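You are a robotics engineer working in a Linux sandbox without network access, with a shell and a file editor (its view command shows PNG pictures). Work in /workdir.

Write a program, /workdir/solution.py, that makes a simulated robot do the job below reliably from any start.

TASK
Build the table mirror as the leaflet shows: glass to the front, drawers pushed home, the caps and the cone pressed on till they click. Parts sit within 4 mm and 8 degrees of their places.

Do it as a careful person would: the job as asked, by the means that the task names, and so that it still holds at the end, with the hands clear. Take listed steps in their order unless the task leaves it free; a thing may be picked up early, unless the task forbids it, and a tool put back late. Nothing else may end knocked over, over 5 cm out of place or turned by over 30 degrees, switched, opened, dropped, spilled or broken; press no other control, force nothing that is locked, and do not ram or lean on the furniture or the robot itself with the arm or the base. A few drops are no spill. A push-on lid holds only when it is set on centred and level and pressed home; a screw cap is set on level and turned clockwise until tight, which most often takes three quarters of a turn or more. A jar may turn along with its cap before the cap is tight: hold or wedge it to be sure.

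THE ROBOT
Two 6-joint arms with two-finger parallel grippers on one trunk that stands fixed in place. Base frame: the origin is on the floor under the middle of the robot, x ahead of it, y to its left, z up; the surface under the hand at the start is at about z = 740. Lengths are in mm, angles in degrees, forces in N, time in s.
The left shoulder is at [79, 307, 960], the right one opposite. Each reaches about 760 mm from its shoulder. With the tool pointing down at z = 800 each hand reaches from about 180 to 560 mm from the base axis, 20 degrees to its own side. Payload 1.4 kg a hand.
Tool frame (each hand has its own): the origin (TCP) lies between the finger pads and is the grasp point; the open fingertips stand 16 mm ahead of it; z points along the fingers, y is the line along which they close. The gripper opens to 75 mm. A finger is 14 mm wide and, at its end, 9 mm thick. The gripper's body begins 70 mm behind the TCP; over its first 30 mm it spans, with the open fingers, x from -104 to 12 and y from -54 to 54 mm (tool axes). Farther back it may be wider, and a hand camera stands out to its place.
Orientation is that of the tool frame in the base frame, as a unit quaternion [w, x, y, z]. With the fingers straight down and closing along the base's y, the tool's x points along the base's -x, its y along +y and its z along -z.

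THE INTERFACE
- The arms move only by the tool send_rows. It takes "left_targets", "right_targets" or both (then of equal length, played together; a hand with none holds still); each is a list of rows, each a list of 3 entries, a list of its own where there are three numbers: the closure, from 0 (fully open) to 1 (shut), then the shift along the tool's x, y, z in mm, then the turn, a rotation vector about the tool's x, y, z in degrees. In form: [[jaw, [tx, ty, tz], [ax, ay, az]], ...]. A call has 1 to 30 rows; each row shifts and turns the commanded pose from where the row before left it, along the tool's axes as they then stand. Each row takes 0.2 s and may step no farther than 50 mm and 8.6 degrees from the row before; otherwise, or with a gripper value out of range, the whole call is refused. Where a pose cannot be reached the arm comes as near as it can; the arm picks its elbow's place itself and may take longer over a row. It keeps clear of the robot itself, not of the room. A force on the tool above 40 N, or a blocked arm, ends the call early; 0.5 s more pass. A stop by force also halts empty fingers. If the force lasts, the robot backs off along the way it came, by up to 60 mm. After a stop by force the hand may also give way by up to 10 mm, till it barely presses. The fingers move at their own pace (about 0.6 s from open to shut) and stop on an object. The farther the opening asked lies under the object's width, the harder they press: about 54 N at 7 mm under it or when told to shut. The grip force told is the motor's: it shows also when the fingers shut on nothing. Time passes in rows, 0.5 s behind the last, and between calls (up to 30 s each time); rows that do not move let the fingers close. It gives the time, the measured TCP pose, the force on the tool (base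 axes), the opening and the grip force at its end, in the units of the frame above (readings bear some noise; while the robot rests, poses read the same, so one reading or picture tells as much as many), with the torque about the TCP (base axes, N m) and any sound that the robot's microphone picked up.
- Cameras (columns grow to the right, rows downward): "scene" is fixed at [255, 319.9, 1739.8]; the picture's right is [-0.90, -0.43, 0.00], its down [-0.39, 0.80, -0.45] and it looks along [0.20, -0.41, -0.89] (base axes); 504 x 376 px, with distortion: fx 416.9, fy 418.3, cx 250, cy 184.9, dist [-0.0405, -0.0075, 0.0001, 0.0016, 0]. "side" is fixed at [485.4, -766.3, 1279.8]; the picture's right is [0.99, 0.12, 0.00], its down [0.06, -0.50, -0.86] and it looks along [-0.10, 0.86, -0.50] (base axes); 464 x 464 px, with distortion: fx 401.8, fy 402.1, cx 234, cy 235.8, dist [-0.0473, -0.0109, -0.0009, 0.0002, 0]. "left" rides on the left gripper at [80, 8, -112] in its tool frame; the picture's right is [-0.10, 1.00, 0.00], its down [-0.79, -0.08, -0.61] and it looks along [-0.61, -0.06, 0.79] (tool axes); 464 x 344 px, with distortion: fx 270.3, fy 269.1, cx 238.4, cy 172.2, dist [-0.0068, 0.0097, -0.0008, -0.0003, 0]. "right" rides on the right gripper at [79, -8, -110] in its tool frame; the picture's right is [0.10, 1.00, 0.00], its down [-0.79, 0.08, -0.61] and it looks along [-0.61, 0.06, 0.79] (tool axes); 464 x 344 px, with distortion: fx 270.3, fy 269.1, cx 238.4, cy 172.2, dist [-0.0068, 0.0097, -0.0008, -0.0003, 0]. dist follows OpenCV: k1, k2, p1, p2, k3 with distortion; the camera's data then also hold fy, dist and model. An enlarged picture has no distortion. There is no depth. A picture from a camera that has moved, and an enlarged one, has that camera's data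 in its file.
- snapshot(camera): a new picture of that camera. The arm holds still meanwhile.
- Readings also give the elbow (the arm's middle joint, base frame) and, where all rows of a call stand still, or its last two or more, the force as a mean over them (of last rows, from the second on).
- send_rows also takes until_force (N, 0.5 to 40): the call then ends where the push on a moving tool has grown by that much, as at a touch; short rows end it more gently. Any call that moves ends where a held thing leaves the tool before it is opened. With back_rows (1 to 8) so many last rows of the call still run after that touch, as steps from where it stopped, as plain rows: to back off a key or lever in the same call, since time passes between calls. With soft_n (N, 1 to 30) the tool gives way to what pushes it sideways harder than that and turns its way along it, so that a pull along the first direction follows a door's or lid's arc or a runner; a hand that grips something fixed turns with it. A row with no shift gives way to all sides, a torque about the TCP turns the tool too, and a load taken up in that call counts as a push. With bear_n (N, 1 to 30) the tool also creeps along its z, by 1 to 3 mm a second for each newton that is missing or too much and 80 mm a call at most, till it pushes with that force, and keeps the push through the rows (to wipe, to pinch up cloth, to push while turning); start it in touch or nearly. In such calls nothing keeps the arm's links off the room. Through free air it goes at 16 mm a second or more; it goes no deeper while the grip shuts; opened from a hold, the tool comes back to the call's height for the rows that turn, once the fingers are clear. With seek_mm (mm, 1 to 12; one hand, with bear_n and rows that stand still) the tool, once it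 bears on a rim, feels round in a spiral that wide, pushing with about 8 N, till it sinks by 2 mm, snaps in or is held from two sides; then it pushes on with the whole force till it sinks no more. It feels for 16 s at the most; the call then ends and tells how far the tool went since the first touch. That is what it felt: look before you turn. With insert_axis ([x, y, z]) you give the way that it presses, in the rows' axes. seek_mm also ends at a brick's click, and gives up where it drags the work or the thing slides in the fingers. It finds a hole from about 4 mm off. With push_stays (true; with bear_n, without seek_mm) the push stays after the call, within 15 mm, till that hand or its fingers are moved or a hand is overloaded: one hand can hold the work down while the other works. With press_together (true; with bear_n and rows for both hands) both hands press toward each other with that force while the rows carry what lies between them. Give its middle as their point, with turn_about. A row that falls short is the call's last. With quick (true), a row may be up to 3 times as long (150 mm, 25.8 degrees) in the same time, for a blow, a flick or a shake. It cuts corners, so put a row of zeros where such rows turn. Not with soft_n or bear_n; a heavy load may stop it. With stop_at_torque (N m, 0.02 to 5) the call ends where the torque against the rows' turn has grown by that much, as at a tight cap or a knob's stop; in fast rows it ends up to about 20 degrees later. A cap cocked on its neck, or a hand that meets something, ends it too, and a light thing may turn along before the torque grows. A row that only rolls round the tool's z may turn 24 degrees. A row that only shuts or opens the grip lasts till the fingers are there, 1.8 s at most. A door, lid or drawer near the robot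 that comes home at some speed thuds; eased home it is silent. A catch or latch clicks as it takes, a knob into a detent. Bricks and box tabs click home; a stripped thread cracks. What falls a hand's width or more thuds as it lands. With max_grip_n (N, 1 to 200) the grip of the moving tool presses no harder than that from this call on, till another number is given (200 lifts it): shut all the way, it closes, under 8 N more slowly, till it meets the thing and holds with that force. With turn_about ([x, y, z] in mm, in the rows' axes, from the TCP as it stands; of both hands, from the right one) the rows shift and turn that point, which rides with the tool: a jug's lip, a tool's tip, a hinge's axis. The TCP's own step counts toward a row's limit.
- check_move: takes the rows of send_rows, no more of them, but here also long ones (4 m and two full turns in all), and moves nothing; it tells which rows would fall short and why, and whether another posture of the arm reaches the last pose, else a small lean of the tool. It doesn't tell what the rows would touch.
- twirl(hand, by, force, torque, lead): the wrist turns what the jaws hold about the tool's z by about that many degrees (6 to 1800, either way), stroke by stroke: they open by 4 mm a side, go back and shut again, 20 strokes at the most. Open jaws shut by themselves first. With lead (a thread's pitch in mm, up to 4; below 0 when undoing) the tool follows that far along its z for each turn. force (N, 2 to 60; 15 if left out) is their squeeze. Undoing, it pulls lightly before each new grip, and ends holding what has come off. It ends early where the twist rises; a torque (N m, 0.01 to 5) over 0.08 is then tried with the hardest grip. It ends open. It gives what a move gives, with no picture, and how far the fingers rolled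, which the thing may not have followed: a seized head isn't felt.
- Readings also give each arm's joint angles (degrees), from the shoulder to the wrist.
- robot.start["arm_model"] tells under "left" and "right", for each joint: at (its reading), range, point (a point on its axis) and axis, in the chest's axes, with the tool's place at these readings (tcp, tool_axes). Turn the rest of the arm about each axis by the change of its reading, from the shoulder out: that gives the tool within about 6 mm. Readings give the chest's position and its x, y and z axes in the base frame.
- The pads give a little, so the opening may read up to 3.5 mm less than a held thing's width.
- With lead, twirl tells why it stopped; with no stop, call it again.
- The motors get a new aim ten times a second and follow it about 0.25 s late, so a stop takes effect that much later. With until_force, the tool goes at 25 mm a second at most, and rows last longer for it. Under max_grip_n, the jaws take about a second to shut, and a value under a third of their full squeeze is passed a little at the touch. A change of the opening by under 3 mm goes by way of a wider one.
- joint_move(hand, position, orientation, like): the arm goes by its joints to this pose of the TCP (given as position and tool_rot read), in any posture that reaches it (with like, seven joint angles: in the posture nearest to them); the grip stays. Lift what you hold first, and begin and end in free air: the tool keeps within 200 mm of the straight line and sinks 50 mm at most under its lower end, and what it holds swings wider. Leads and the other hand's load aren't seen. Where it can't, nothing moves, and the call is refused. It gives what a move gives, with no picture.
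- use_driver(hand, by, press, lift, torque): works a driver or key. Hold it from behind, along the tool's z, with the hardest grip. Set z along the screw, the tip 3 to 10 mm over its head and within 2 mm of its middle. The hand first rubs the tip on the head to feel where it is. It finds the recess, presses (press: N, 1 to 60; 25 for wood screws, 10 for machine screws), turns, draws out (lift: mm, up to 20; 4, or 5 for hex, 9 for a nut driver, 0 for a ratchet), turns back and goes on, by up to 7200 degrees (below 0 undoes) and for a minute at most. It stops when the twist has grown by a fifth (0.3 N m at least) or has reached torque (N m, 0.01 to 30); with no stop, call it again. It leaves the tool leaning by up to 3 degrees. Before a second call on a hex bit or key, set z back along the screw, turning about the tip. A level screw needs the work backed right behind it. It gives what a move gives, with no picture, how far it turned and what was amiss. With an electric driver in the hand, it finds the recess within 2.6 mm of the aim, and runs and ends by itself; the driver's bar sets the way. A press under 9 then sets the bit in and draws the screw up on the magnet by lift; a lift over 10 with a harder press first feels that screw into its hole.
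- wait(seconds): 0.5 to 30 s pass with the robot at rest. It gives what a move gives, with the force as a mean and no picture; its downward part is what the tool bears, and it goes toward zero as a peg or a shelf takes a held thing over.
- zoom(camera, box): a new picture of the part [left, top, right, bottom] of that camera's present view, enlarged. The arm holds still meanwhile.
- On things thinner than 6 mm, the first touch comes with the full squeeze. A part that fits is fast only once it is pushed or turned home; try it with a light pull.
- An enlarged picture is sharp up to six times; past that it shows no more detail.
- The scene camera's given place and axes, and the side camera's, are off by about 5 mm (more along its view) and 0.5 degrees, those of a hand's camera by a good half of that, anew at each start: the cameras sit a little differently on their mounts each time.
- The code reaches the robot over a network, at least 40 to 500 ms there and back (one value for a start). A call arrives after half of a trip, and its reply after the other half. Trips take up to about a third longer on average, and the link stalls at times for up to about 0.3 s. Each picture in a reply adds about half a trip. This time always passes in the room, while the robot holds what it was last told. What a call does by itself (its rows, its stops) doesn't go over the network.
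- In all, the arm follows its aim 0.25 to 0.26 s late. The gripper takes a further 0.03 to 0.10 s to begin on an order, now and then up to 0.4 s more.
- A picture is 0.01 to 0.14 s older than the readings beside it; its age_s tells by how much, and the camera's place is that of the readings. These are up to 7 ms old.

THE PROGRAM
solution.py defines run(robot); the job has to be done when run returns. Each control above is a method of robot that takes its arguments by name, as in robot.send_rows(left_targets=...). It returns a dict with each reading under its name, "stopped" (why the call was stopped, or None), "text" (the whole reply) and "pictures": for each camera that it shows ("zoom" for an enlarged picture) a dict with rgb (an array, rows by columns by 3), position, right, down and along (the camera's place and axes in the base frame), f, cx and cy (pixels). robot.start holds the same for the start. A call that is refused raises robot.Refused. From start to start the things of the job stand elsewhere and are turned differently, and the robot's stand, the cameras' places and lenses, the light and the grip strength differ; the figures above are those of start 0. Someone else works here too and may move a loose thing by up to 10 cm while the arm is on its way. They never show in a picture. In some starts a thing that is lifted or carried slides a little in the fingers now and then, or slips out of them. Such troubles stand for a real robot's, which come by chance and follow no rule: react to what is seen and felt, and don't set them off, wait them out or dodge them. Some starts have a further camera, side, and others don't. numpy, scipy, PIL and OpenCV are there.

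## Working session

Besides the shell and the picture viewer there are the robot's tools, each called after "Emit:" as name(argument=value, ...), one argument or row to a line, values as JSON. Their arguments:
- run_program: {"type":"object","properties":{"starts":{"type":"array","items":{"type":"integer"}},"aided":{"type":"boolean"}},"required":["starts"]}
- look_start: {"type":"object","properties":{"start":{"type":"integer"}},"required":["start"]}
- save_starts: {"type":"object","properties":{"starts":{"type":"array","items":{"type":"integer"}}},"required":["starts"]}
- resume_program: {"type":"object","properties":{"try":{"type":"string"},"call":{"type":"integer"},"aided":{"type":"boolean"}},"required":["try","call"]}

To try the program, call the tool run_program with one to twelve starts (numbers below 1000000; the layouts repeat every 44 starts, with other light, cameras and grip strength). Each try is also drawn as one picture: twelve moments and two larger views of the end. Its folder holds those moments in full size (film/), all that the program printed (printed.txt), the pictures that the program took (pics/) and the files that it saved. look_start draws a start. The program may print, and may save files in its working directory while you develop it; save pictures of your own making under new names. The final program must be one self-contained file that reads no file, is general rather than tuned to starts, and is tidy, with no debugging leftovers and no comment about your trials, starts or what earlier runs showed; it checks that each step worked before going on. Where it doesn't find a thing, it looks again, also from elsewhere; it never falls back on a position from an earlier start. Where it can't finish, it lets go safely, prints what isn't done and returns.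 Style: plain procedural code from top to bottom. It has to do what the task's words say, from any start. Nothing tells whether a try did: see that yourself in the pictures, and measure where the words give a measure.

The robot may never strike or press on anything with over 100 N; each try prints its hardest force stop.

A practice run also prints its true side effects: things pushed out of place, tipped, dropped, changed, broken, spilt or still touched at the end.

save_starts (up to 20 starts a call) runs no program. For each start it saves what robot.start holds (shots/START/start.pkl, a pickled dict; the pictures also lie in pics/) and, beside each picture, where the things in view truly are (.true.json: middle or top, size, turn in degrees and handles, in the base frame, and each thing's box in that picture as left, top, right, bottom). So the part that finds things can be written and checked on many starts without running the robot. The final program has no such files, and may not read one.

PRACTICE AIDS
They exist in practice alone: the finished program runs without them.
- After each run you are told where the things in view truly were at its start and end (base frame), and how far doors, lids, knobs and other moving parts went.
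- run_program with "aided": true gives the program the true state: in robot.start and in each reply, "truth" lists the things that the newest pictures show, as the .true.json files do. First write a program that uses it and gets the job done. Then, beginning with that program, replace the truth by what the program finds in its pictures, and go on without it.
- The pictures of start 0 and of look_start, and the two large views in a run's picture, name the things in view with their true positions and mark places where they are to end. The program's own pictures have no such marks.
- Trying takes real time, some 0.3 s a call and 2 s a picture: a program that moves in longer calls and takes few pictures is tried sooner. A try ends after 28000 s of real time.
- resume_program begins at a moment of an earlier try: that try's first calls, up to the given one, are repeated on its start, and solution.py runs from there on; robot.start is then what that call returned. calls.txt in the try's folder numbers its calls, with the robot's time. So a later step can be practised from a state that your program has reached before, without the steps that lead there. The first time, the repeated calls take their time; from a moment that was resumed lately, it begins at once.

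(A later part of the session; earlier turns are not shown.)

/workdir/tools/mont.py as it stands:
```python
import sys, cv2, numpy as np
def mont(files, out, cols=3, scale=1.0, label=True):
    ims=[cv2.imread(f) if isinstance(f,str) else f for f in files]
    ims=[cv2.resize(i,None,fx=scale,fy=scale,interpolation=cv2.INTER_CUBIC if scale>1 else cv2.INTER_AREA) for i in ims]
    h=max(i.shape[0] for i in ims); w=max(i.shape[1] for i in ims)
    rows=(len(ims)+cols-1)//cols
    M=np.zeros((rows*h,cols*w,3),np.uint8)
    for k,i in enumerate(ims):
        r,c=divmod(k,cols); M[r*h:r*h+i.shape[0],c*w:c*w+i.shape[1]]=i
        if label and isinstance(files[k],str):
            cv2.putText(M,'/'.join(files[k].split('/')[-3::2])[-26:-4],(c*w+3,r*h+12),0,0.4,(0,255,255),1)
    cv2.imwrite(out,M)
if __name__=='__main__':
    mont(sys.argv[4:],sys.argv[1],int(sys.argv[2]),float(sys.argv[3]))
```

View /workdir/runs/037_start95/film.png

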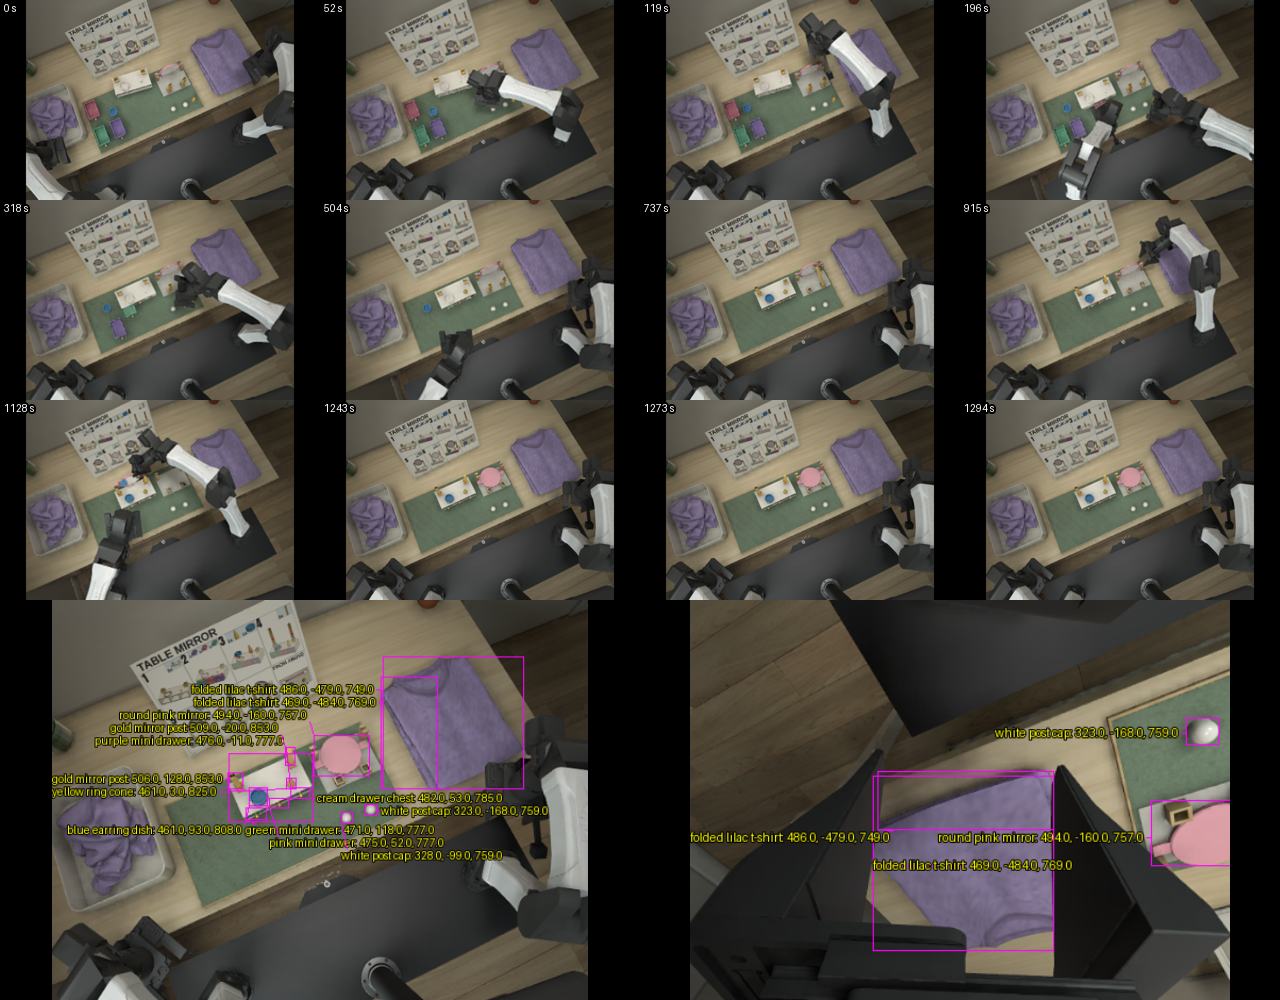

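```bash
cd /workdir; awk -F'[][]' '$2>=426 && $2<=625' runs/037_start95/debug.txt | grep -v "chest moved\|LOOK l\|  l [0-9]" | cut -c1-175 | head -190
```

```text
[426]    lag [-2.4 -2.4 -5.4]
[426] STUCK post 1 []
[427] LINE_UP t=1139
[428] LOOK r chest found fix [-0.  -0.   0.1] m 322/467 0.50(0.66,0.66,232)
[430]    held post 1 slid [-1.  -0.2  0.2  0.1  0.1 -0.2] inchest [76.5 27.  84.1] r[   0.5    0.  -179.9]
[431] ACROSS r 0.60(0.74,0.73,564) 0.85(0.88,0.94,90) held post 1 by [-0.3 -0.7  0.3  0.   0.1 -0.1] inchest [76.2 26.3 84.4] r[ -0.3  -0.1 180. ]
[433] LOOK r chest found fix [-0.   0.   0.1] m 319/464 0.50(0.66,0.65,229)
[435]    held post 1 slid [ 0.6 -0.1  0.6  0.   0.3 -0.1] inchest [75.3 26.1 80.9] r[ -0.8   0.6 179.9]
[436] ACROSS r 0.58(0.73,0.72,554) 0.83(0.86,0.94,92) held post 1 by [-0.3 -0.2  0.4  0.3  0.1 -0.1] inchest [75.  25.9 81.3] r[ -0.7   0.1 179.7]
[437]    lag [-0.7  0.9 -1. ]
[438]    lag [-0.5  0.7 -1.5]
[438] WENT_IN post 1 []
[438] LET_GO t=1169
[441] INSPECT left t=1175
[443] MEASURE post 1 True 0.86(0.89,0.95,214) off [ 0.4  0.6 -0.5] inchest [74.1 26.5 51.8] r[  0.8   1.1 179.7]
[443] NEXT_STEP t=1179
[443] BRING mirror t=1179
[443] TAKE mirror right pitch 56 w 9.8 cost 1.0 t=1179
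[445]   r 30 d[118.3  18.6 -58.6]  p[ 504.7 -235.7  906.1] F[-2.6  0.2 -0.2] gap 48.1 
[446]   r 6 d[ 18.1  -1.5 -23.3]  p[ 522.1 -237.6  881.6] F[-2.3  2.1  0. ] gap 48.1 
[448] LOOK r mirror found fix [ 1.3  2.8 -0.7] m 919/1201 0.70(0.77,0.86,75)
[448]    mirror moved [-1.9  0.9  0.7 -0.5  0.4 -0.4] inchest [215.7  31.9  64.8] r[ 0.2  0.5 -1.1]
[449]   r 6 d[ -4.6  31.1 -20. ] {'until_force': 18} p[ 516.5 -207.8  860.2] F[ 1.8 -0.6 -0.8] gap 48.1 
[450] LOOK r mirror found fix [-0.9 -0.7 -0.8] m 404/528
[450]    mirror moved [ 0.4 -0.8  0.1 -0.1  0.   0.2] inchest [216.5  32.3  64.9] r[ 0.2  0.3 -0.9]
[451]   r 2 d[ 2.   7.3 -1.4]  p[ 518.2 -201.2  861.3] F[-1.7 -0.1 -0.1] gap 48.1 
[452]   r 1 d[ 0.4  0.6 -2.6]  p[ 519.5 -200.3  859.2] F[-2.6  0.2  0.1] gap 48.1 
[453]   r 1 d[0. 0. 0.] {'max_grip_n': 40} p[ 519.4 -199.8  857.9] F[-1.1 -0.2 -0.3] gap 9.6 
[454]   r 4 d[-0.9 -0.8 22.8]  p[ 518.3 -201.1  878.6] F[ 0.6  0.1 -2.4] gap 9.6 
[454] APPROACH t=1208
[455]   r 20 d[-17.4 216.6 144. ]  p[ 502.8   16.8 1023.5] F[-3.9 -0.7 -1.9] gap 9.6 
[458] LOOK r chest unclear fix [ 0.  -0.8  0.7] m 21/26 0.75(0.88,0.80,93) 0.75(0.87,0.80,91)
[458]    held mirror slid [-0.   0.  -0.3  0.  -0.3 -0. ] inchest [  2.4  25.6 230.2] r[0.1 0.3 0.1]
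[459]   r 2 d[  0.6   2.4 -47.4]  p[503.2  19.3 974.9] F[ 1.6 -0.4 -2.1] gap 9.6 
[459] LINE_UP t=1226
[462] LOOK r chest found fix [-0.2 -1.4 -1.8] m 204/220 0.83(0.92,0.85,302) 0.85(0.94,0.86,290)
[462]    held mirror slid [ 0.3 -0.  -0.6 -0.   0.2 -0. ] inchest [  2.3  26.  179. ] r[-0.5 -0.5 -0. ]
[463] ACROSS l 0.70(0.74,0.92,467) 0.70(0.72,0.95,330) held mirror by [-1.8  0.   0.8 -0.  -0.7  0. ] inchest [  0.2  26.  179.9] r[-0.5 -1.2 -0. ]
[464]   r 4 d[ 0.  -0.8 -5.7]  p[504.3  19.3 968.4] F[ 2.2  0.7 -1.4] gap 9.6 
[467] LOOK r chest found fix [-0.7  0.6 -0.2] m 239/296 0.83(0.93,0.86,283) 0.85(0.95,0.85,269)
[467]    held mirror slid [ 2.   0.  -0.6  0.  -0.8 -0. ] inchest [  0.2  25.5 172.6] r[-0.3  0.3 -0.2]
[468] ACROSS l 0.70(0.74,0.92,454) 0.72(0.76,0.94,342) held mirror by [-1.9  0.  -0.  -0.  -0.9  0. ] inchest [ -2.2  25.5 172.5] r[-0.3 -0.6 -0.2]
[469]   r 5 d[ 0.9 -2.7  1.8]  p[504.3  15.9 971.5] F[ 1.   0.2 -0.9] gap 9.6 
[472] LOOK r chest found fix [0.1 0.  0.3] m 217/251 0.80(0.89,0.85,287) 0.84(0.95,0.84,273)
[472]    held mirror slid [ 2.   0.  -0.6  0.  -0.1 -0. ] inchest [  2.2  25.9 174.9] r[-0.3 -0.   0.1]
[473] ACROSS l 0.71(0.75,0.93,455) 0.65(0.68,0.95,336) held mirror by [-1.7 -0.   0.2  0.  -0.8  0. ] inchest [  0.   25.9 175.1] r[-0.3 -0.9  0.2]
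[474]   r 25 d[  0.4  -0.3 -12.9]  p[505.7  17.8 967.4] F[-1.3 -0.8  5. ] gap 9.6 
[474]    lag [ 3.  -1.7 -8.6]
[474] STUCK mirror []
[475]   r 5 d[-0.1 -0.3 17. ]  p[504.6  16.6 976.6] F[ 1.1 -0.3 -1.2] gap 9.6 
[475] LINE_UP t=1271
[478] LOOK r chest found fix [ 0.5 -0.5  0. ] m 120/127 0.77(0.89,0.81,302) 0.82(0.93,0.83,293)
[478]    held mirror slid [ 1.9  0.  -0.5  0.   0.  -0. ] inchest [  0.2  27.8 179.7] r[0.3 0.8 0. ]
[479] ACROSS l 0.71(0.75,0.92,468) 0.69(0.71,0.97,322) held mirror by [-0.2 -0.   2.  -0.   0.6  0. ] inchest [  0.4  27.8 181.7] r[0.3 1.4 0. ]
[480]   r 4 d[-1.   1.5 -6.3]  p[503.6  16.9 971.2] F[ 0.  -0.2 -0.8] gap 9.6 
[483] LOOK r chest found fix [ 0.2 -0.3 -0.2] m 224/266 0.82(0.92,0.85,284) 0.84(0.94,0.84,273)
[483]    held mirror slid [ 1.7  0.  -0.4  0.   0.3 -0. ] inchest [  3.2  26.2 174. ] r[-0.1 -0.4 -0.4]
[484] ACROSS l 0.71(0.76,0.92,456) 0.70(0.73,0.95,331) held mirror by [-1.8  0.   1.4  0.   0.4 -0. ] inchest [  1.6  26.2 175.4] r[-0.1 -0.  -0.4]
[485]   r 4 d[ 0.4  1.6 -0.7]  p[504.3  18.7 970.7] F[-0.8 -0.9 -0.8] gap 9.6 
[488] LOOK r chest found fix [-0.   0.3  0.7] m 226/258 0.79(0.89,0.85,289) 0.80(0.90,0.85,283)
[488]    held mirror slid [ 1.5  0.  -0.6  0.   0.1 -0. ] inchest [  0.6  27.3 174.5] r[ 0.2 -0.5  0.3]
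[489] ACROSS l 0.70(0.74,0.92,454) 0.72(0.75,0.94,332) held mirror by [-0.8 -0.   0.4 -0.   0.1  0. ] inchest [ -0.2  27.3 174.8] r[ 0.2 -0.4  0.3]
[490]   r 25 d[ -0.7  -0.2 -12.3]  p[505.1  21.2 965.9] F[-3.3 -1.3  4.4] gap 9.6 
[490]    lag [ 3.3 -2.1 -7.4]
[490] STUCK mirror []
[491]   r 5 d[ 0.  -0.1 17. ]  p[502.1  18.8 973.7] F[-0.9 -0.1 -1.1] gap 9.6 
[491] LINE_UP t=1316
[494] LOOK r chest found fix [ 0.1 -0.2 -0. ] m 204/220 0.83(0.94,0.84,295) 0.84(0.95,0.84,286)
[494]    held mirror slid [ 1.   0.  -0.6  0.   0.4 -0. ] inchest [  1.3  25.2 177.3] r[-0.1 -0.2  0. ]
[495] ACROSS l 0.71(0.75,0.92,478) 0.69(0.72,0.94,329) held mirror by [-2.2  0.   0.9 -0.   0.6 -0. ] inchest [ -0.5  25.2 178.2] r[-0.1  0.4  0. ]
[496]   r 3 d[-0.7 -0.2 -3.3]  p[502.   18.3 971.7] F[-3.4 -1.2 -2.3] gap 9.6 
[499] LOOK r chest found fix [-0.4  0.1 -0.5] m 210/240 0.82(0.92,0.85,290) 0.84(0.94,0.84,284)
[499]    held mirror slid [ 1.1  0.  -0.7  0.   0.5 -0. ] inchest [  1.6  24.5 174.8] r[ 0.  -0.3  0.1]
[500] ACROSS l 0.71(0.75,0.92,456) 0.71(0.72,0.96,333) held mirror by [-1.4 -0.   1.4 -0.   0.3  0. ] inchest [  0.4  24.5 176.1] r[ 0.  -0.   0.1]
[501]   r 25 d[  0.1   0.5 -13.4]  p[502.7  20.1 965.7] F[-0.5 -0.8  5. ] gap 9.6 
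[501]    lag [ 1.6 -1.  -7.4]
[501] STUCK mirror []
[502]   r 5 d[-0.1 -0.  17. ]  p[501.7  19.6 975.3] F[-0.6 -0.5 -0.7] gap 9.6 
[502] LINE_UP t=1350
[505] LOOK r chest found fix [ 0.1 -0.1  0.3] m 197/215 0.84(0.93,0.86,301) 0.86(0.95,0.86,295)
[505]    held mirror slid [ 1.5  0.  -0.7  0.   0.  -0. ] inchest [  0.7  24.8 179.2] r[ 0.2 -0.1 -0. ]
[506] ACROSS l 0.70(0.74,0.92,472) 0.71(0.73,0.96,330) held mirror by [-1.7 -0.   0.9  0.   0.2  0. ] inchest [ -0.9  24.8 180. ] r[ 0.2  0.1 -0. ]
[507]   r 4 d[ 3.9 -0.8 -5.3]  p[504.8  18.3 969.4] F[-3.  -0.3 -1.1] gap 9.6 
[510] LOOK r chest found fix [-0.7  0.6  0.2] m 223/261 0.85(0.94,0.87,282) 0.84(0.94,0.85,278)
[510]    held mirror slid [ 1.4  0.  -0.6  0.   0.3 -0. ] inchest [  1.4  26.3 173.3] r[-0.  -0.4  0. ]
[511] ACROSS l 0.69(0.73,0.91,454) 0.71(0.73,0.96,333) held mirror by [-2.6 -0.   0.6  0.  -0.1  0. ] inchest [ -1.3  26.3 173.8] r[-0.  -0.5  0. ]
[512]   r 5 d[ 2.1 -1.7  0.6]  p[507.9  16.4 969. ] F[ 1.6  0.3 -0.4] gap 9.6 
[515] LOOK r chest found fix [-0.1  0.1 -0.3] m 164/210 0.79(0.89,0.85,301) 0.83(0.93,0.85,291)
[515]    held mirror slid [ 1.8  0.  -0.6  0.   0.4 -0. ] inchest [  2.   30.1 171.8] r[-0.  -0.7 -0.1]
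[516] ACROSS l 0.70(0.74,0.92,453) 0.64(0.67,0.94,338) held mirror by [-1.5  0.   0.4 -0.  -0.1  0. ] inchest [  0.5  30.1 172.3] r[-0.  -0.8 -0.1]
[517]   r 5 d[-1.6 -0.3  2. ]  p[505.2  15.8 970.5] F[ 2.8  0.7 -0.2] gap 9.6 
[520] LOOK r chest found fix [-0.1  0.2  0.1] m 236/273 0.77(0.86,0.84,280) 0.81(0.92,0.83,276)
[520]    held mirror slid [ 1.4  0.  -1.   0.  -0.  -0. ] inchest [  2.   27.1 173.6] r[-0.2 -0.1 -0.1]
[521] ACROSS l 0.71(0.75,0.92,458) 0.65(0.69,0.93,335) held mirror by [-1.7  0.   0.2 -0.  -0.2  0. ] inchest [  0.2  27.1 173.9] r[-0.2 -0.3 -0.1]
[522]   r 24 d[  1.6   0.2 -11.3]  p[508.5  17.8 966.9] F[-0.8 -0.2  5.7] gap 9.6 
[522]    lag [ 2.3 -2.3 -7.6]
[522] STUCK mirror []
[523]   r 5 d[-0.1 -0.2 17. ]  p[506.7  16.2 978.5] F[-1.7 -1.6 -1.6] gap 9.6 
[523] LINE_UP t=1404
[526] LOOK r chest found fix [0.2 0.  0.5] m 115/119 0.80(0.90,0.84,296) 0.83(0.94,0.84,295)
[526]    held mirror slid [ 1.6 -0.  -0.9 -0.   0.4 -0. ] inchest [  1.1  29.3 181.6] r[0.4 0.1 0.2]
[527] ACROSS l 0.72(0.75,0.94,462) 0.64(0.66,0.97,321) held mirror by [-2.  -0.   1.8 -0.   1.   0. ] inchest [ -0.3  29.3 183.4] r[0.4 1.2 0.2]
[528]   r 4 d[-2.6  2.1 -8.1]  p[504.6  18.7 969.1] F[ 1.6  0.3 -0.8] gap 9.6 
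[531] LOOK r chest found fix [ 0.8 -0.9 -0.2] m 202/237 0.79(0.89,0.85,298) 0.83(0.93,0.85,298)
[531]    held mirror slid [ 1.   0.  -0.5  0.   0.4 -0. ] inchest [  0.3  28.  172.3] r[-0.1 -0.6  0.1]
[532] ACROSS l 0.71(0.75,0.91,458) 0.68(0.70,0.95,333) held mirror by [-0.7  0.   0.9 -0.   0.6 -0. ] inchest [ -0.1  28.  173.2] r[-0.1  0.   0. ]
[533]   r 5 d[-1.6  1.4  1.6]  p[502.3  19.2 968.7] F[ 2.7  0.6 -0.3] gap 9.6 
[536] LOOK r chest found fix [-0.2 -0.  -0.3] m 237/275 0.82(0.92,0.84,284) 0.83(0.94,0.83,270)
[536]    held mirror slid [ 1.   0.  -0.6  0.   0.9 -0. ] inchest [  1.2  25.  171.4] r[-0.1 -0.9 -0.1]
[537] ACROSS l 0.71(0.75,0.92,447) 0.73(0.75,0.96,337) held mirror by [-2.1  0.   1.3  0.   0.8 -0. ] inchest [ -0.5  25.  172.7] r[-0.1 -0.1 -0.1]
[538]   r 5 d[1.5 0.9 2. ]  p[503.7  20.3 973.9] F[ 0.4  0.9 -0.5] gap 9.6 
[541] LOOK r chest found fix [0.2 0.  0.6] m 201/213 0.81(0.91,0.84,299) 0.82(0.92,0.84,289)
[541]    held mirror slid [ 1.3  0.  -0.8  0.   0.5 -0. ] inchest [ -0.1  27.1 177.6] r[ 0.2 -0.5 -0. ]
[542] ACROSS l 0.70(0.74,0.93,475) 0.72(0.74,0.96,328) held mirror by [-2.  -0.   0.9  0.   0.7  0. ] inchest [ -1.8  27.1 178.5] r[ 0.2  0.3 -0. ]
[543]   r 26 d[ -0.2   0.3 -15.7]  p[504.   22.  965.8] F[-1.6 -1.8  5.1] gap 9.6 
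[543]    lag [ 1.9 -1.  -7.5]
[543] STUCK mirror []
[544]   r 5 d[ 0.1 -0.1 17. ]  p[503.1  20.9 973.8] F[-0.8  0.3 -1.9] gap 9.6 
[544] LINE_UP t=1460
[547] LOOK r chest found fix [ 0.1 -0.1 -0.4] m 201/217 0.84(0.94,0.86,297) 0.84(0.94,0.85,293)
[547]    held mirror slid [ 1.1  0.  -0.6  0.   1.  -0. ] inchest [ -0.4  26.2 176.8] r[-0.2 -0.8 -0. ]
[548] ACROSS l 0.69(0.74,0.92,464) 0.72(0.74,0.96,329) held mirror by [-1.6  0.   1.7  0.   0.6 -0. ] inchest [ -1.7  26.3 178.5] r[-0.2 -0.2 -0. ]
[549]   r 4 d[ 0.1 -3.4 -3.9]  p[503.3  17.1 969.5] F[-1.5 -0.4 -1.3] gap 9.6 
[552] LOOK r chest found fix [-1.1  0.9  0.1] m 224/261 0.78(0.88,0.85,282) 0.80(0.91,0.83,270)
[552]    held mirror slid [ 1.4  0.  -0.5  0.   0.1 -0. ] inchest [  2.8  24.2 173.2] r[-0.3 -0.7  0.1]
[553] ACROSS l 0.69(0.73,0.93,450) 0.73(0.75,0.95,339) held mirror by [-3.  -0.   0.5 -0.   0.1 -0. ] inchest [ -0.2  24.2 173.7] r[-0.3 -0.6  0.1]
[554]   r 5 d[ 1.9 -2.2  0.7]  p[505.5  14.8 970.5] F[ 0.4  1.1 -0.6] gap 9.6 
[557] LOOK r chest found fix [-0.   0.3  0.2] m 209/246 0.77(0.87,0.84,298) 0.80(0.91,0.83,291)
[557]    held mirror slid [ 1.3  0.  -0.6  0.   0.2 -0. ] inchest [  2.5  27.6 174.2] r[ 0.3 -0.2  0. ]
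[558] ACROSS l 0.71(0.75,0.93,458) 0.72(0.74,0.96,332) held mirror by [-1.  -0.   0.9 -0.   0.4  0. ] inchest [  1.8  27.6 175.1] r[0.3 0.2 0. ]
[559]   r 25 d[ -0.6   0.7 -12.3]  p[505.4  17.7 966.3] F[-2.3 -0.8  4.9] gap 9.6 
[559]    lag [ 2.7 -1.1 -8. ]
[559] STUCK mirror []
[560]   r 5 d[-0.  -0.2 17. ]  p[503.3  15.4 976.2] F[-2.9 -0.8 -2.1] gap 9.6 
[560] LINE_UP t=1506
[563] LOOK r chest found fix [ 0.3 -0.3  0.2] m 197/215 0.81(0.92,0.82,302) 0.83(0.95,0.82,290)
[563]    held mirror slid [ 1.3  0.  -1.   0.   0.5 -0. ] inchest [  3.4  26.  180.3] r[ 0.2  0.  -0. ]
[564] ACROSS l 0.71(0.75,0.92,474) 0.70(0.73,0.94,322) held mirror by [-1.9 -0.   1.1  0.   0.5  0. ] inchest [  1.8  26.  181.4] r[ 0.2  0.5 -0. ]
[565]   r 4 d[-3.3  2.2 -6.4]  p[501.1  17.5 970. ] F[ 1.3 -0.4  0.4] gap 9.6 
[568] LOOK r chest found fix [ 0.6 -0.7 -0.4] m 216/251 0.82(0.92,0.85,281) 0.82(0.94,0.82,277)
[568]    held mirror slid [ 1.5  0.  -0.6  0.   0.8 -0. ] inchest [  2.8  24.4 173.1] r[-0.1 -0.9 -0.3]
[569] ACROSS l 0.70(0.74,0.91,458) 0.71(0.74,0.95,330) held mirror by [-1.5  0.   0.6  0.   0.5 -0. ] inchest [  1.5  24.4 173.7] r[-0.1 -0.4 -0.3]
[570]   r 5 d[-1.9  1.1  0.8]  p[498.8  17.6 968. ] F[ 1.7  1.5 -1.1] gap 9.6 
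[573] LOOK r chest found fix [-0.  -0.   0.2] m 253/301 0.80(0.91,0.83,282) 0.81(0.92,0.82,283)
[573]    held mirror slid [ 1.   0.  -0.6  0.   0.8 -0. ] inchest [  2.5  21.5 170.9] r[-0.3 -1.1 -0.2]
[574] ACROSS l 0.72(0.77,0.92,436) 0.72(0.74,0.96,336) held mirror by [-1.8  0.   1.1  0.   0.9 -0. ] inchest [  1.1  21.5 172. ] r[-0.3 -0.2 -0.2]
[575]   r 5 d[0.8 0.9 2.6]  p[498.8  18.5 971.7] F[ 3.1  1.  -1.5] gap 9.6 
[578] LOOK r chest found fix [ 0.1 -0.2 -0.4] m 243/271 0.81(0.90,0.85,297) 0.82(0.92,0.84,286)
[578]    held mirror slid [ 0.8  0.  -0.7  0.   0.5 -0. ] inchest [  1.9  21.9 174.8] r[ 0.  -0.7  0.1]
[579] ACROSS l 0.71(0.75,0.91,453) 0.73(0.75,0.97,335) held mirror by [-2.3 -0.  -0.  -0.   0.6  0. ] inchest [ -0.1  21.9 174.7] r[ 0.  -0.1  0.1]
[580]   r 25 d[  0.8   0.  -12.1]  p[500.9  20.7 966.4] F[-0.5 -0.7  3.6] gap 9.6 
[580]    lag [ 2.6 -1.9 -6.7]
[580] STUCK mirror []
[581]   r 5 d[-0.  -0.1 17. ]  p[498.6  19.6 977.4] F[-0.7 -0.8 -2.2] gap 9.6 
[581] LINE_UP t=1567
[584] LOOK r chest found fix [-0.   0.2  0.4] m 220/244 0.82(0.92,0.85,296) 0.84(0.94,0.85,292)
[584]    held mirror slid [ 0.6  0.  -1.   0.   0.8 -0. ] inchest [ -0.1  21.9 180.7] r[ 0.1 -0.4  0.2]
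[585] ACROSS l 0.69(0.73,0.93,468) 0.71(0.73,0.96,333) held mirror by [-1.9 -0.   1.5 -0.   1.   0. ] inchest [ -1.4  21.9 182.2] r[0.1 0.6 0.2]
[586]   r 5 d[ 8.8 -0.9 -7.3]  p[507.9  19.2 971.1] F[-1.4 -1.1 -1.2] gap 9.6 
[589] LOOK r chest found fix [-0.9  1.   0.1] m 129/147 0.82(0.92,0.84,300) 0.82(0.94,0.82,294)
[589]    held mirror slid [ 1.1  0.  -0.6  0.   0.8 -0. ] inchest [ -0.3  29.6 174.6] r[-0.3 -0.8  0.1]
[590] ACROSS l 0.70(0.74,0.92,456) 0.73(0.75,0.97,337) held mirror by [-2.1 -0.   0.4 -0.   0.6 -0. ] inchest [ -2.1  29.6 175.1] r[-0.3 -0.2  0.1]
[591]   r 4 d[ 0.5 -2.3 -0.5]  p[508.   16.9 970. ] F[1.6 0.5 0.1] gap 9.6 
[594] LOOK r chest found fix [ 0.1 -0.2 -0.5] m 147/178 0.83(0.92,0.86,296) 0.84(0.94,0.84,289)
[594]    held mirror slid [ 0.8  0.  -0.8  0.   0.6 -0. ] inchest [  2.3  30.5 172.9] r[ 0.1 -0.9  0. ]
[595] ACROSS l 0.72(0.76,0.93,453) 0.64(0.67,0.94,338) held mirror by [-2.5  0.  -0.2  0.  -0.1 -0. ] inchest [ -0.3  30.5 172.6] r[ 0.1 -1.   0. ]
[596]   r 25 d[  0.1  -1.  -10.5]  p[509.5  16.5 967.1] F[-2.3 -1.3  2.9] gap 9.6 
[596]    lag [ 1.  -1.8 -7.5]
[596] STUCK mirror []
[597]   r 5 d[-0.  -0.1 17. ]  p[507.3  15.8 975.4] F[-0.4 -0.4 -1.4] gap 9.6 
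[597] PUT_DOWN t=1616
[597] APPROACH t=1616
[599]   r 21 d[   3.9 -217.3  -40.8]  p[ 522.1 -203.9  930.6] F[-1.   0.2 -0.8] gap 9.6 
[600] LOOK r board found fix [ 1.1 -0.1  0.5] m 147/168 0.65(0.72,0.85,104) 0.69(0.77,0.86,103)
[600]    held mirror slid [-0.1 -0.  -0.  -0.   0.5 -0. ] inchest [219.1  36.9 136.3] r[ 0.5 -0.8 -0.7]
[601]   r 2 d[ -3.    1.  -44.9]  p[ 519.2 -204.4  886. ] F[-2.5  1.7 -0.6] gap 9.6 
[601] LINE_UP t=1630
[603] LOOK r board found fix [ 0.3  2.  -1. ] m 485/612 0.66(0.80,0.76,231) 0.73(0.87,0.78,231)
[603]    held mirror slid [ 0.7  0.  -0.6  0.   0.5 -0. ] inchest [218.   33.6  90.6] r[-0.1 -0.7 -0.2]
[604]   r 4 d[ 0.1 -0.3 -7. ]  p[ 518.3 -204.   877.9] F[ 0.6  0.3 -0.2] gap 9.6 
[606] LOOK r board found fix [-0.2  0.9  0.5] m 519/638 0.66(0.83,0.71,228) 0.73(0.89,0.75,227)
[606]    held mirror slid [ 0.6 -0.  -0.5 -0.   0.6  0. ] inchest [217.   32.7  82.8] r[-0.3 -0.3 -0.7]
[607]   r 5 d[ 1.2 -1.   1. ]  p[ 520.5 -203.7  880.1] F[ 0.9 -0.3 -0.6] gap 9.6 
[609] LOOK r board found fix [-0.1 -0.2 -0.1] m 517/627 0.69(0.86,0.73,233) 0.73(0.88,0.76,235)
[609]    held mirror slid [ 0.4 -0.  -0.6 -0.   0.2  0. ] inchest [217.5  34.8  84.7] r[-0.2 -0.3 -0.7]
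[610]   r 4 d[-0.9 -0.4 -1. ]  p[ 518.9 -205.   878.6] F[-2.7  1.1 -0.5] gap 9.6 
[612] LOOK r board found fix [ 0.3 -0.   0.2] m 511/625 0.67(0.84,0.71,230) 0.73(0.88,0.76,231)
[612]    held mirror slid [ 0.3 -0.  -0.5 -0.   0.3  0. ] inchest [219.2  33.1  83.5] r[-0.4 -0.2 -0.5]
[613]   r 8 d[  0.5   2.3 -21.1]  p[ 520.9 -199.2  870.5] F[ 0.6 -4.7 10. ] gap 9.6 
[613]    lag [  4.9  -1.9 -12.7]
```

```bash
cd /workdir; ls runs/037_start95/dbg | awk '$0>="0335" && $0<="0470"' | tr '\n' ' '; awk -F'[][]' '$2>=335 && $2<=402' runs/037_start95/debug.txt | grep -v "chest moved\|  [lr] [0-9]" | cut -c1-330
```

```text
0343s.jpg 0346.jpg 0350.jpg 0350e.jpg 0353.jpg 0361s.jpg 0364.jpg 0368.jpg 0368e.jpg 0372.jpg 0375.jpg 0377.jpg 0384.jpg 0387.jpg 0390.jpg 0397.jpg 0400.jpg 0400e.jpg 0405.jpg 0407.jpg 0414.jpg 0415.jpg 0417.jpg 0419.jpg 0420.jpg 0422.jpg 0424.jpg 0425.jpg 0428.jpg 0430.jpg 0431.jpg 0433.jpg 0435.jpg 0436.jpg 0443.jpg 0448.jpg 0450.jpg 0457.jpg 0458.jpg 0460.jpg 0462.jpg 0463.jpg 0465.jpg 0467.jpg 0468.jpg [335] TROUBLE the post 1 has left the fingers
[335] RECOVER t=886
[337] SURVEY t=889
[343] SEEK post 1 1 0.78(0.83,0.92,51) 0.69(0.73,0.92,56) 0.83(0.90,0.89,37) 0.66(0.70,0.92,56) 0.87(0.90,0.96,18) 0.83(0.87,0.93,22) 0.64(0.68,0.91,31) 0.61(0.64,0.93,26) 0.51(0.84,0.44,61) 0.83(0.85,0.97,24) 0.47(0.77,0.43,64) 0.41(0.69,0.42,70) 0.65(0.69,0.91,24) 0.35(0.42,0.79,26) at [ 472.1 -214.   768.6] up [ 1.  -0.1  0.1
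[343] STOCK missing [] chest est [481.9  48.4 785. ] y-88.6 t0.0
[343] NEXT_STEP t=902
[343] EXAMINE post 1 t=902
[346] LOOK r board found fix [ 0.9 -1.2  0. ] m 1044/1585
[350] LOOK l board found fix [-0.6  0.9 -1.5] m 870/1397
[350] SEEK post 1 2 0.33(0.33,0.99,124) 0.21(0.22,0.94,326) 0.19(0.21,0.86,292) 0.26(0.26,0.99,142) 0.21(0.21,0.96,289) 0.26(0.28,0.91,260) 0.38(0.39,0.97,246) 0.25(0.26,0.96,247) 0.19(0.19,0.99,246) 0.23(0.26,0.85,244) 0.19(0.23,0.80,254) 0.34(0.35,0.98,192) 0.18(0.24,0.66,252) 0.17(0.22,0.71,256) at [ 470.3 -216.2  782.4] up [
[350] BRING post 1 t=922
[350] TAKE post 1 right pitch 48 w 13.8 cost 8.2 t=924
[353] LOOK r post 1 gone fix [-0.2  1.4 -0.2] m 417/597 0.44(0.50,0.83,60)
[353] TROUBLE the post 1 is not seen where it was
[353] RECOVER t=940
[355] SURVEY t=946
[361] STOCK missing [] chest est [481.9  48.4 785. ] y-88.6 t0.0
[361] NEXT_STEP t=957
[361] EXAMINE post 1 t=957
[364] LOOK r board found fix [-0.2 -1.7 -0.2] m 1098/1597
[368] LOOK l board found fix [0.6 0.3 0.2] m 923/1317
[368] SEEK post 1 2 0.31(0.32,0.96,94) 0.37(0.39,0.94,81) 0.24(0.27,0.86,112) 0.35(0.35,0.99,92) 0.32(0.32,0.97,206) 0.33(0.33,0.99,256) 0.26(0.27,0.94,96) 0.38(0.39,0.98,248) 0.37(0.38,0.96,206) 0.24(0.24,0.99,225) 0.18(0.25,0.60,147) 0.15(0.18,0.76,235) 0.38(0.39,0.98,240) 0.18(0.22,0.76,252) at [ 468.7 -214.9  781.5] up [ 1. 
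[368] BRING post 1 t=977
[368] TAKE post 1 right pitch 48 w 13.8 cost 16.0 t=978
[372] LOOK r post 1 found fix [ 0.1  0.3 -0.2] m 874/1153 0.54(0.56,0.94,62)
[372]    post 1 moved MUCH [ 0.3  6.6  0.2 -0.8  0.4  8.5] inchest [254.5 -69.9  20.3] r[-56.9  59.4  74. ]
[375] LOOK r post 1 found fix [-0.2  0.7 -0.2] m 902/1163 0.65(0.67,0.96,61)
[375]    post 1 moved MUCH [ 0.6  1.8  0.2 -0.1 -0.   2.5] inchest [255.  -69.2  20.4] r[-58.5  58.4  76. ]
[377] LOOK r post 1 found fix [0.3 0.5 0.5] m 453/589
[377]    post 1 moved [-0.2  0.  -0.  -0.2 -0.  -0. ] inchest [255.  -69.5  20.4] r[-58.6  58.2  75.8]
[382] PUT_DOWN t=1009
[382] APPROACH t=1009
[384] LOOK r board found fix [ 1.  -1.5 -1.3] m 329/412 0.50(0.52,0.96,77) 0.66(0.67,0.97,82)
[384]    held post 1 slid MUCH [-7.2  0.3 -4.4  0.  -8.   0.2] inchest [ -63.7 -171.5   87.3] r[-78.8  30.3 119.9]
[385] LINE_UP t=1020
[387] LOOK r board found fix [-0.7  0.2 -0.2] m 470/569 0.65(0.67,0.96,195) 0.78(0.82,0.93,209)
[387]    held post 1 slid MUCH [-1.8 -0.1 -9.1 -0.1 -9.6 -0.1] inchest [ -62.  -176.4   40.4] r[-77.8  29.3 121.6]
[390] LOOK r board found fix [-0.2  0.1 -0.3] m 406/491 0.80(0.84,0.92,199) 0.78(0.83,0.92,200)
[390]    held post 1 slid [ 0.1 -0.1 -0.3  0.1 -0.1  0. ] inchest [ -62.5 -177.6   29.3] r[-88.1  33.1 115.7]
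[391]    lag [ 0.8 -0.1 -6. ]
[391] LET_GO t=1037
[394] EXAMINE post 1 t=1045
[397] LOOK r board found fix [ 1.7 -0.9 -0.1] m 647/868
[400] LOOK r board found fix [-1.3  1.5  0.6] m 635/913
[400] SEEK post 1 2 0.74(0.80,0.89,268) 0.79(0.84,0.92,324) 0.71(0.76,0.91,303) 0.53(0.55,0.96,230) 0.59(0.64,0.90,342) 0.49(0.51,0.94,290) 0.78(0.84,0.91,324) 0.78(0.84,0.90,323) 0.59(0.63,0.90,346) 0.71(0.77,0.89,300) 0.58(0.63,0.89,344) 0.83(0.88,0.92,282) 0.04(0.06,0.44,352) 0.04(0.06,0.47,324) at [338.5 150.  756.1] up [-0.
[400] TAKE post 1 left pitch -24 w 13.8 cost 1.8 t=1058
```

```bash
cd /workdir; d=runs/037_start95/dbg; python3 tools/mont.py v/m.png 2 0.9 $d/0368e.jpg $d/0377.jpg $d/0400e.jpg $d/0407.jpg $d/0424.jpg $d/0443.jpg; python3 -c "
from PIL import Image; print(Image.open('v/m.png').size)"
```

```text
(1670, 939)
```

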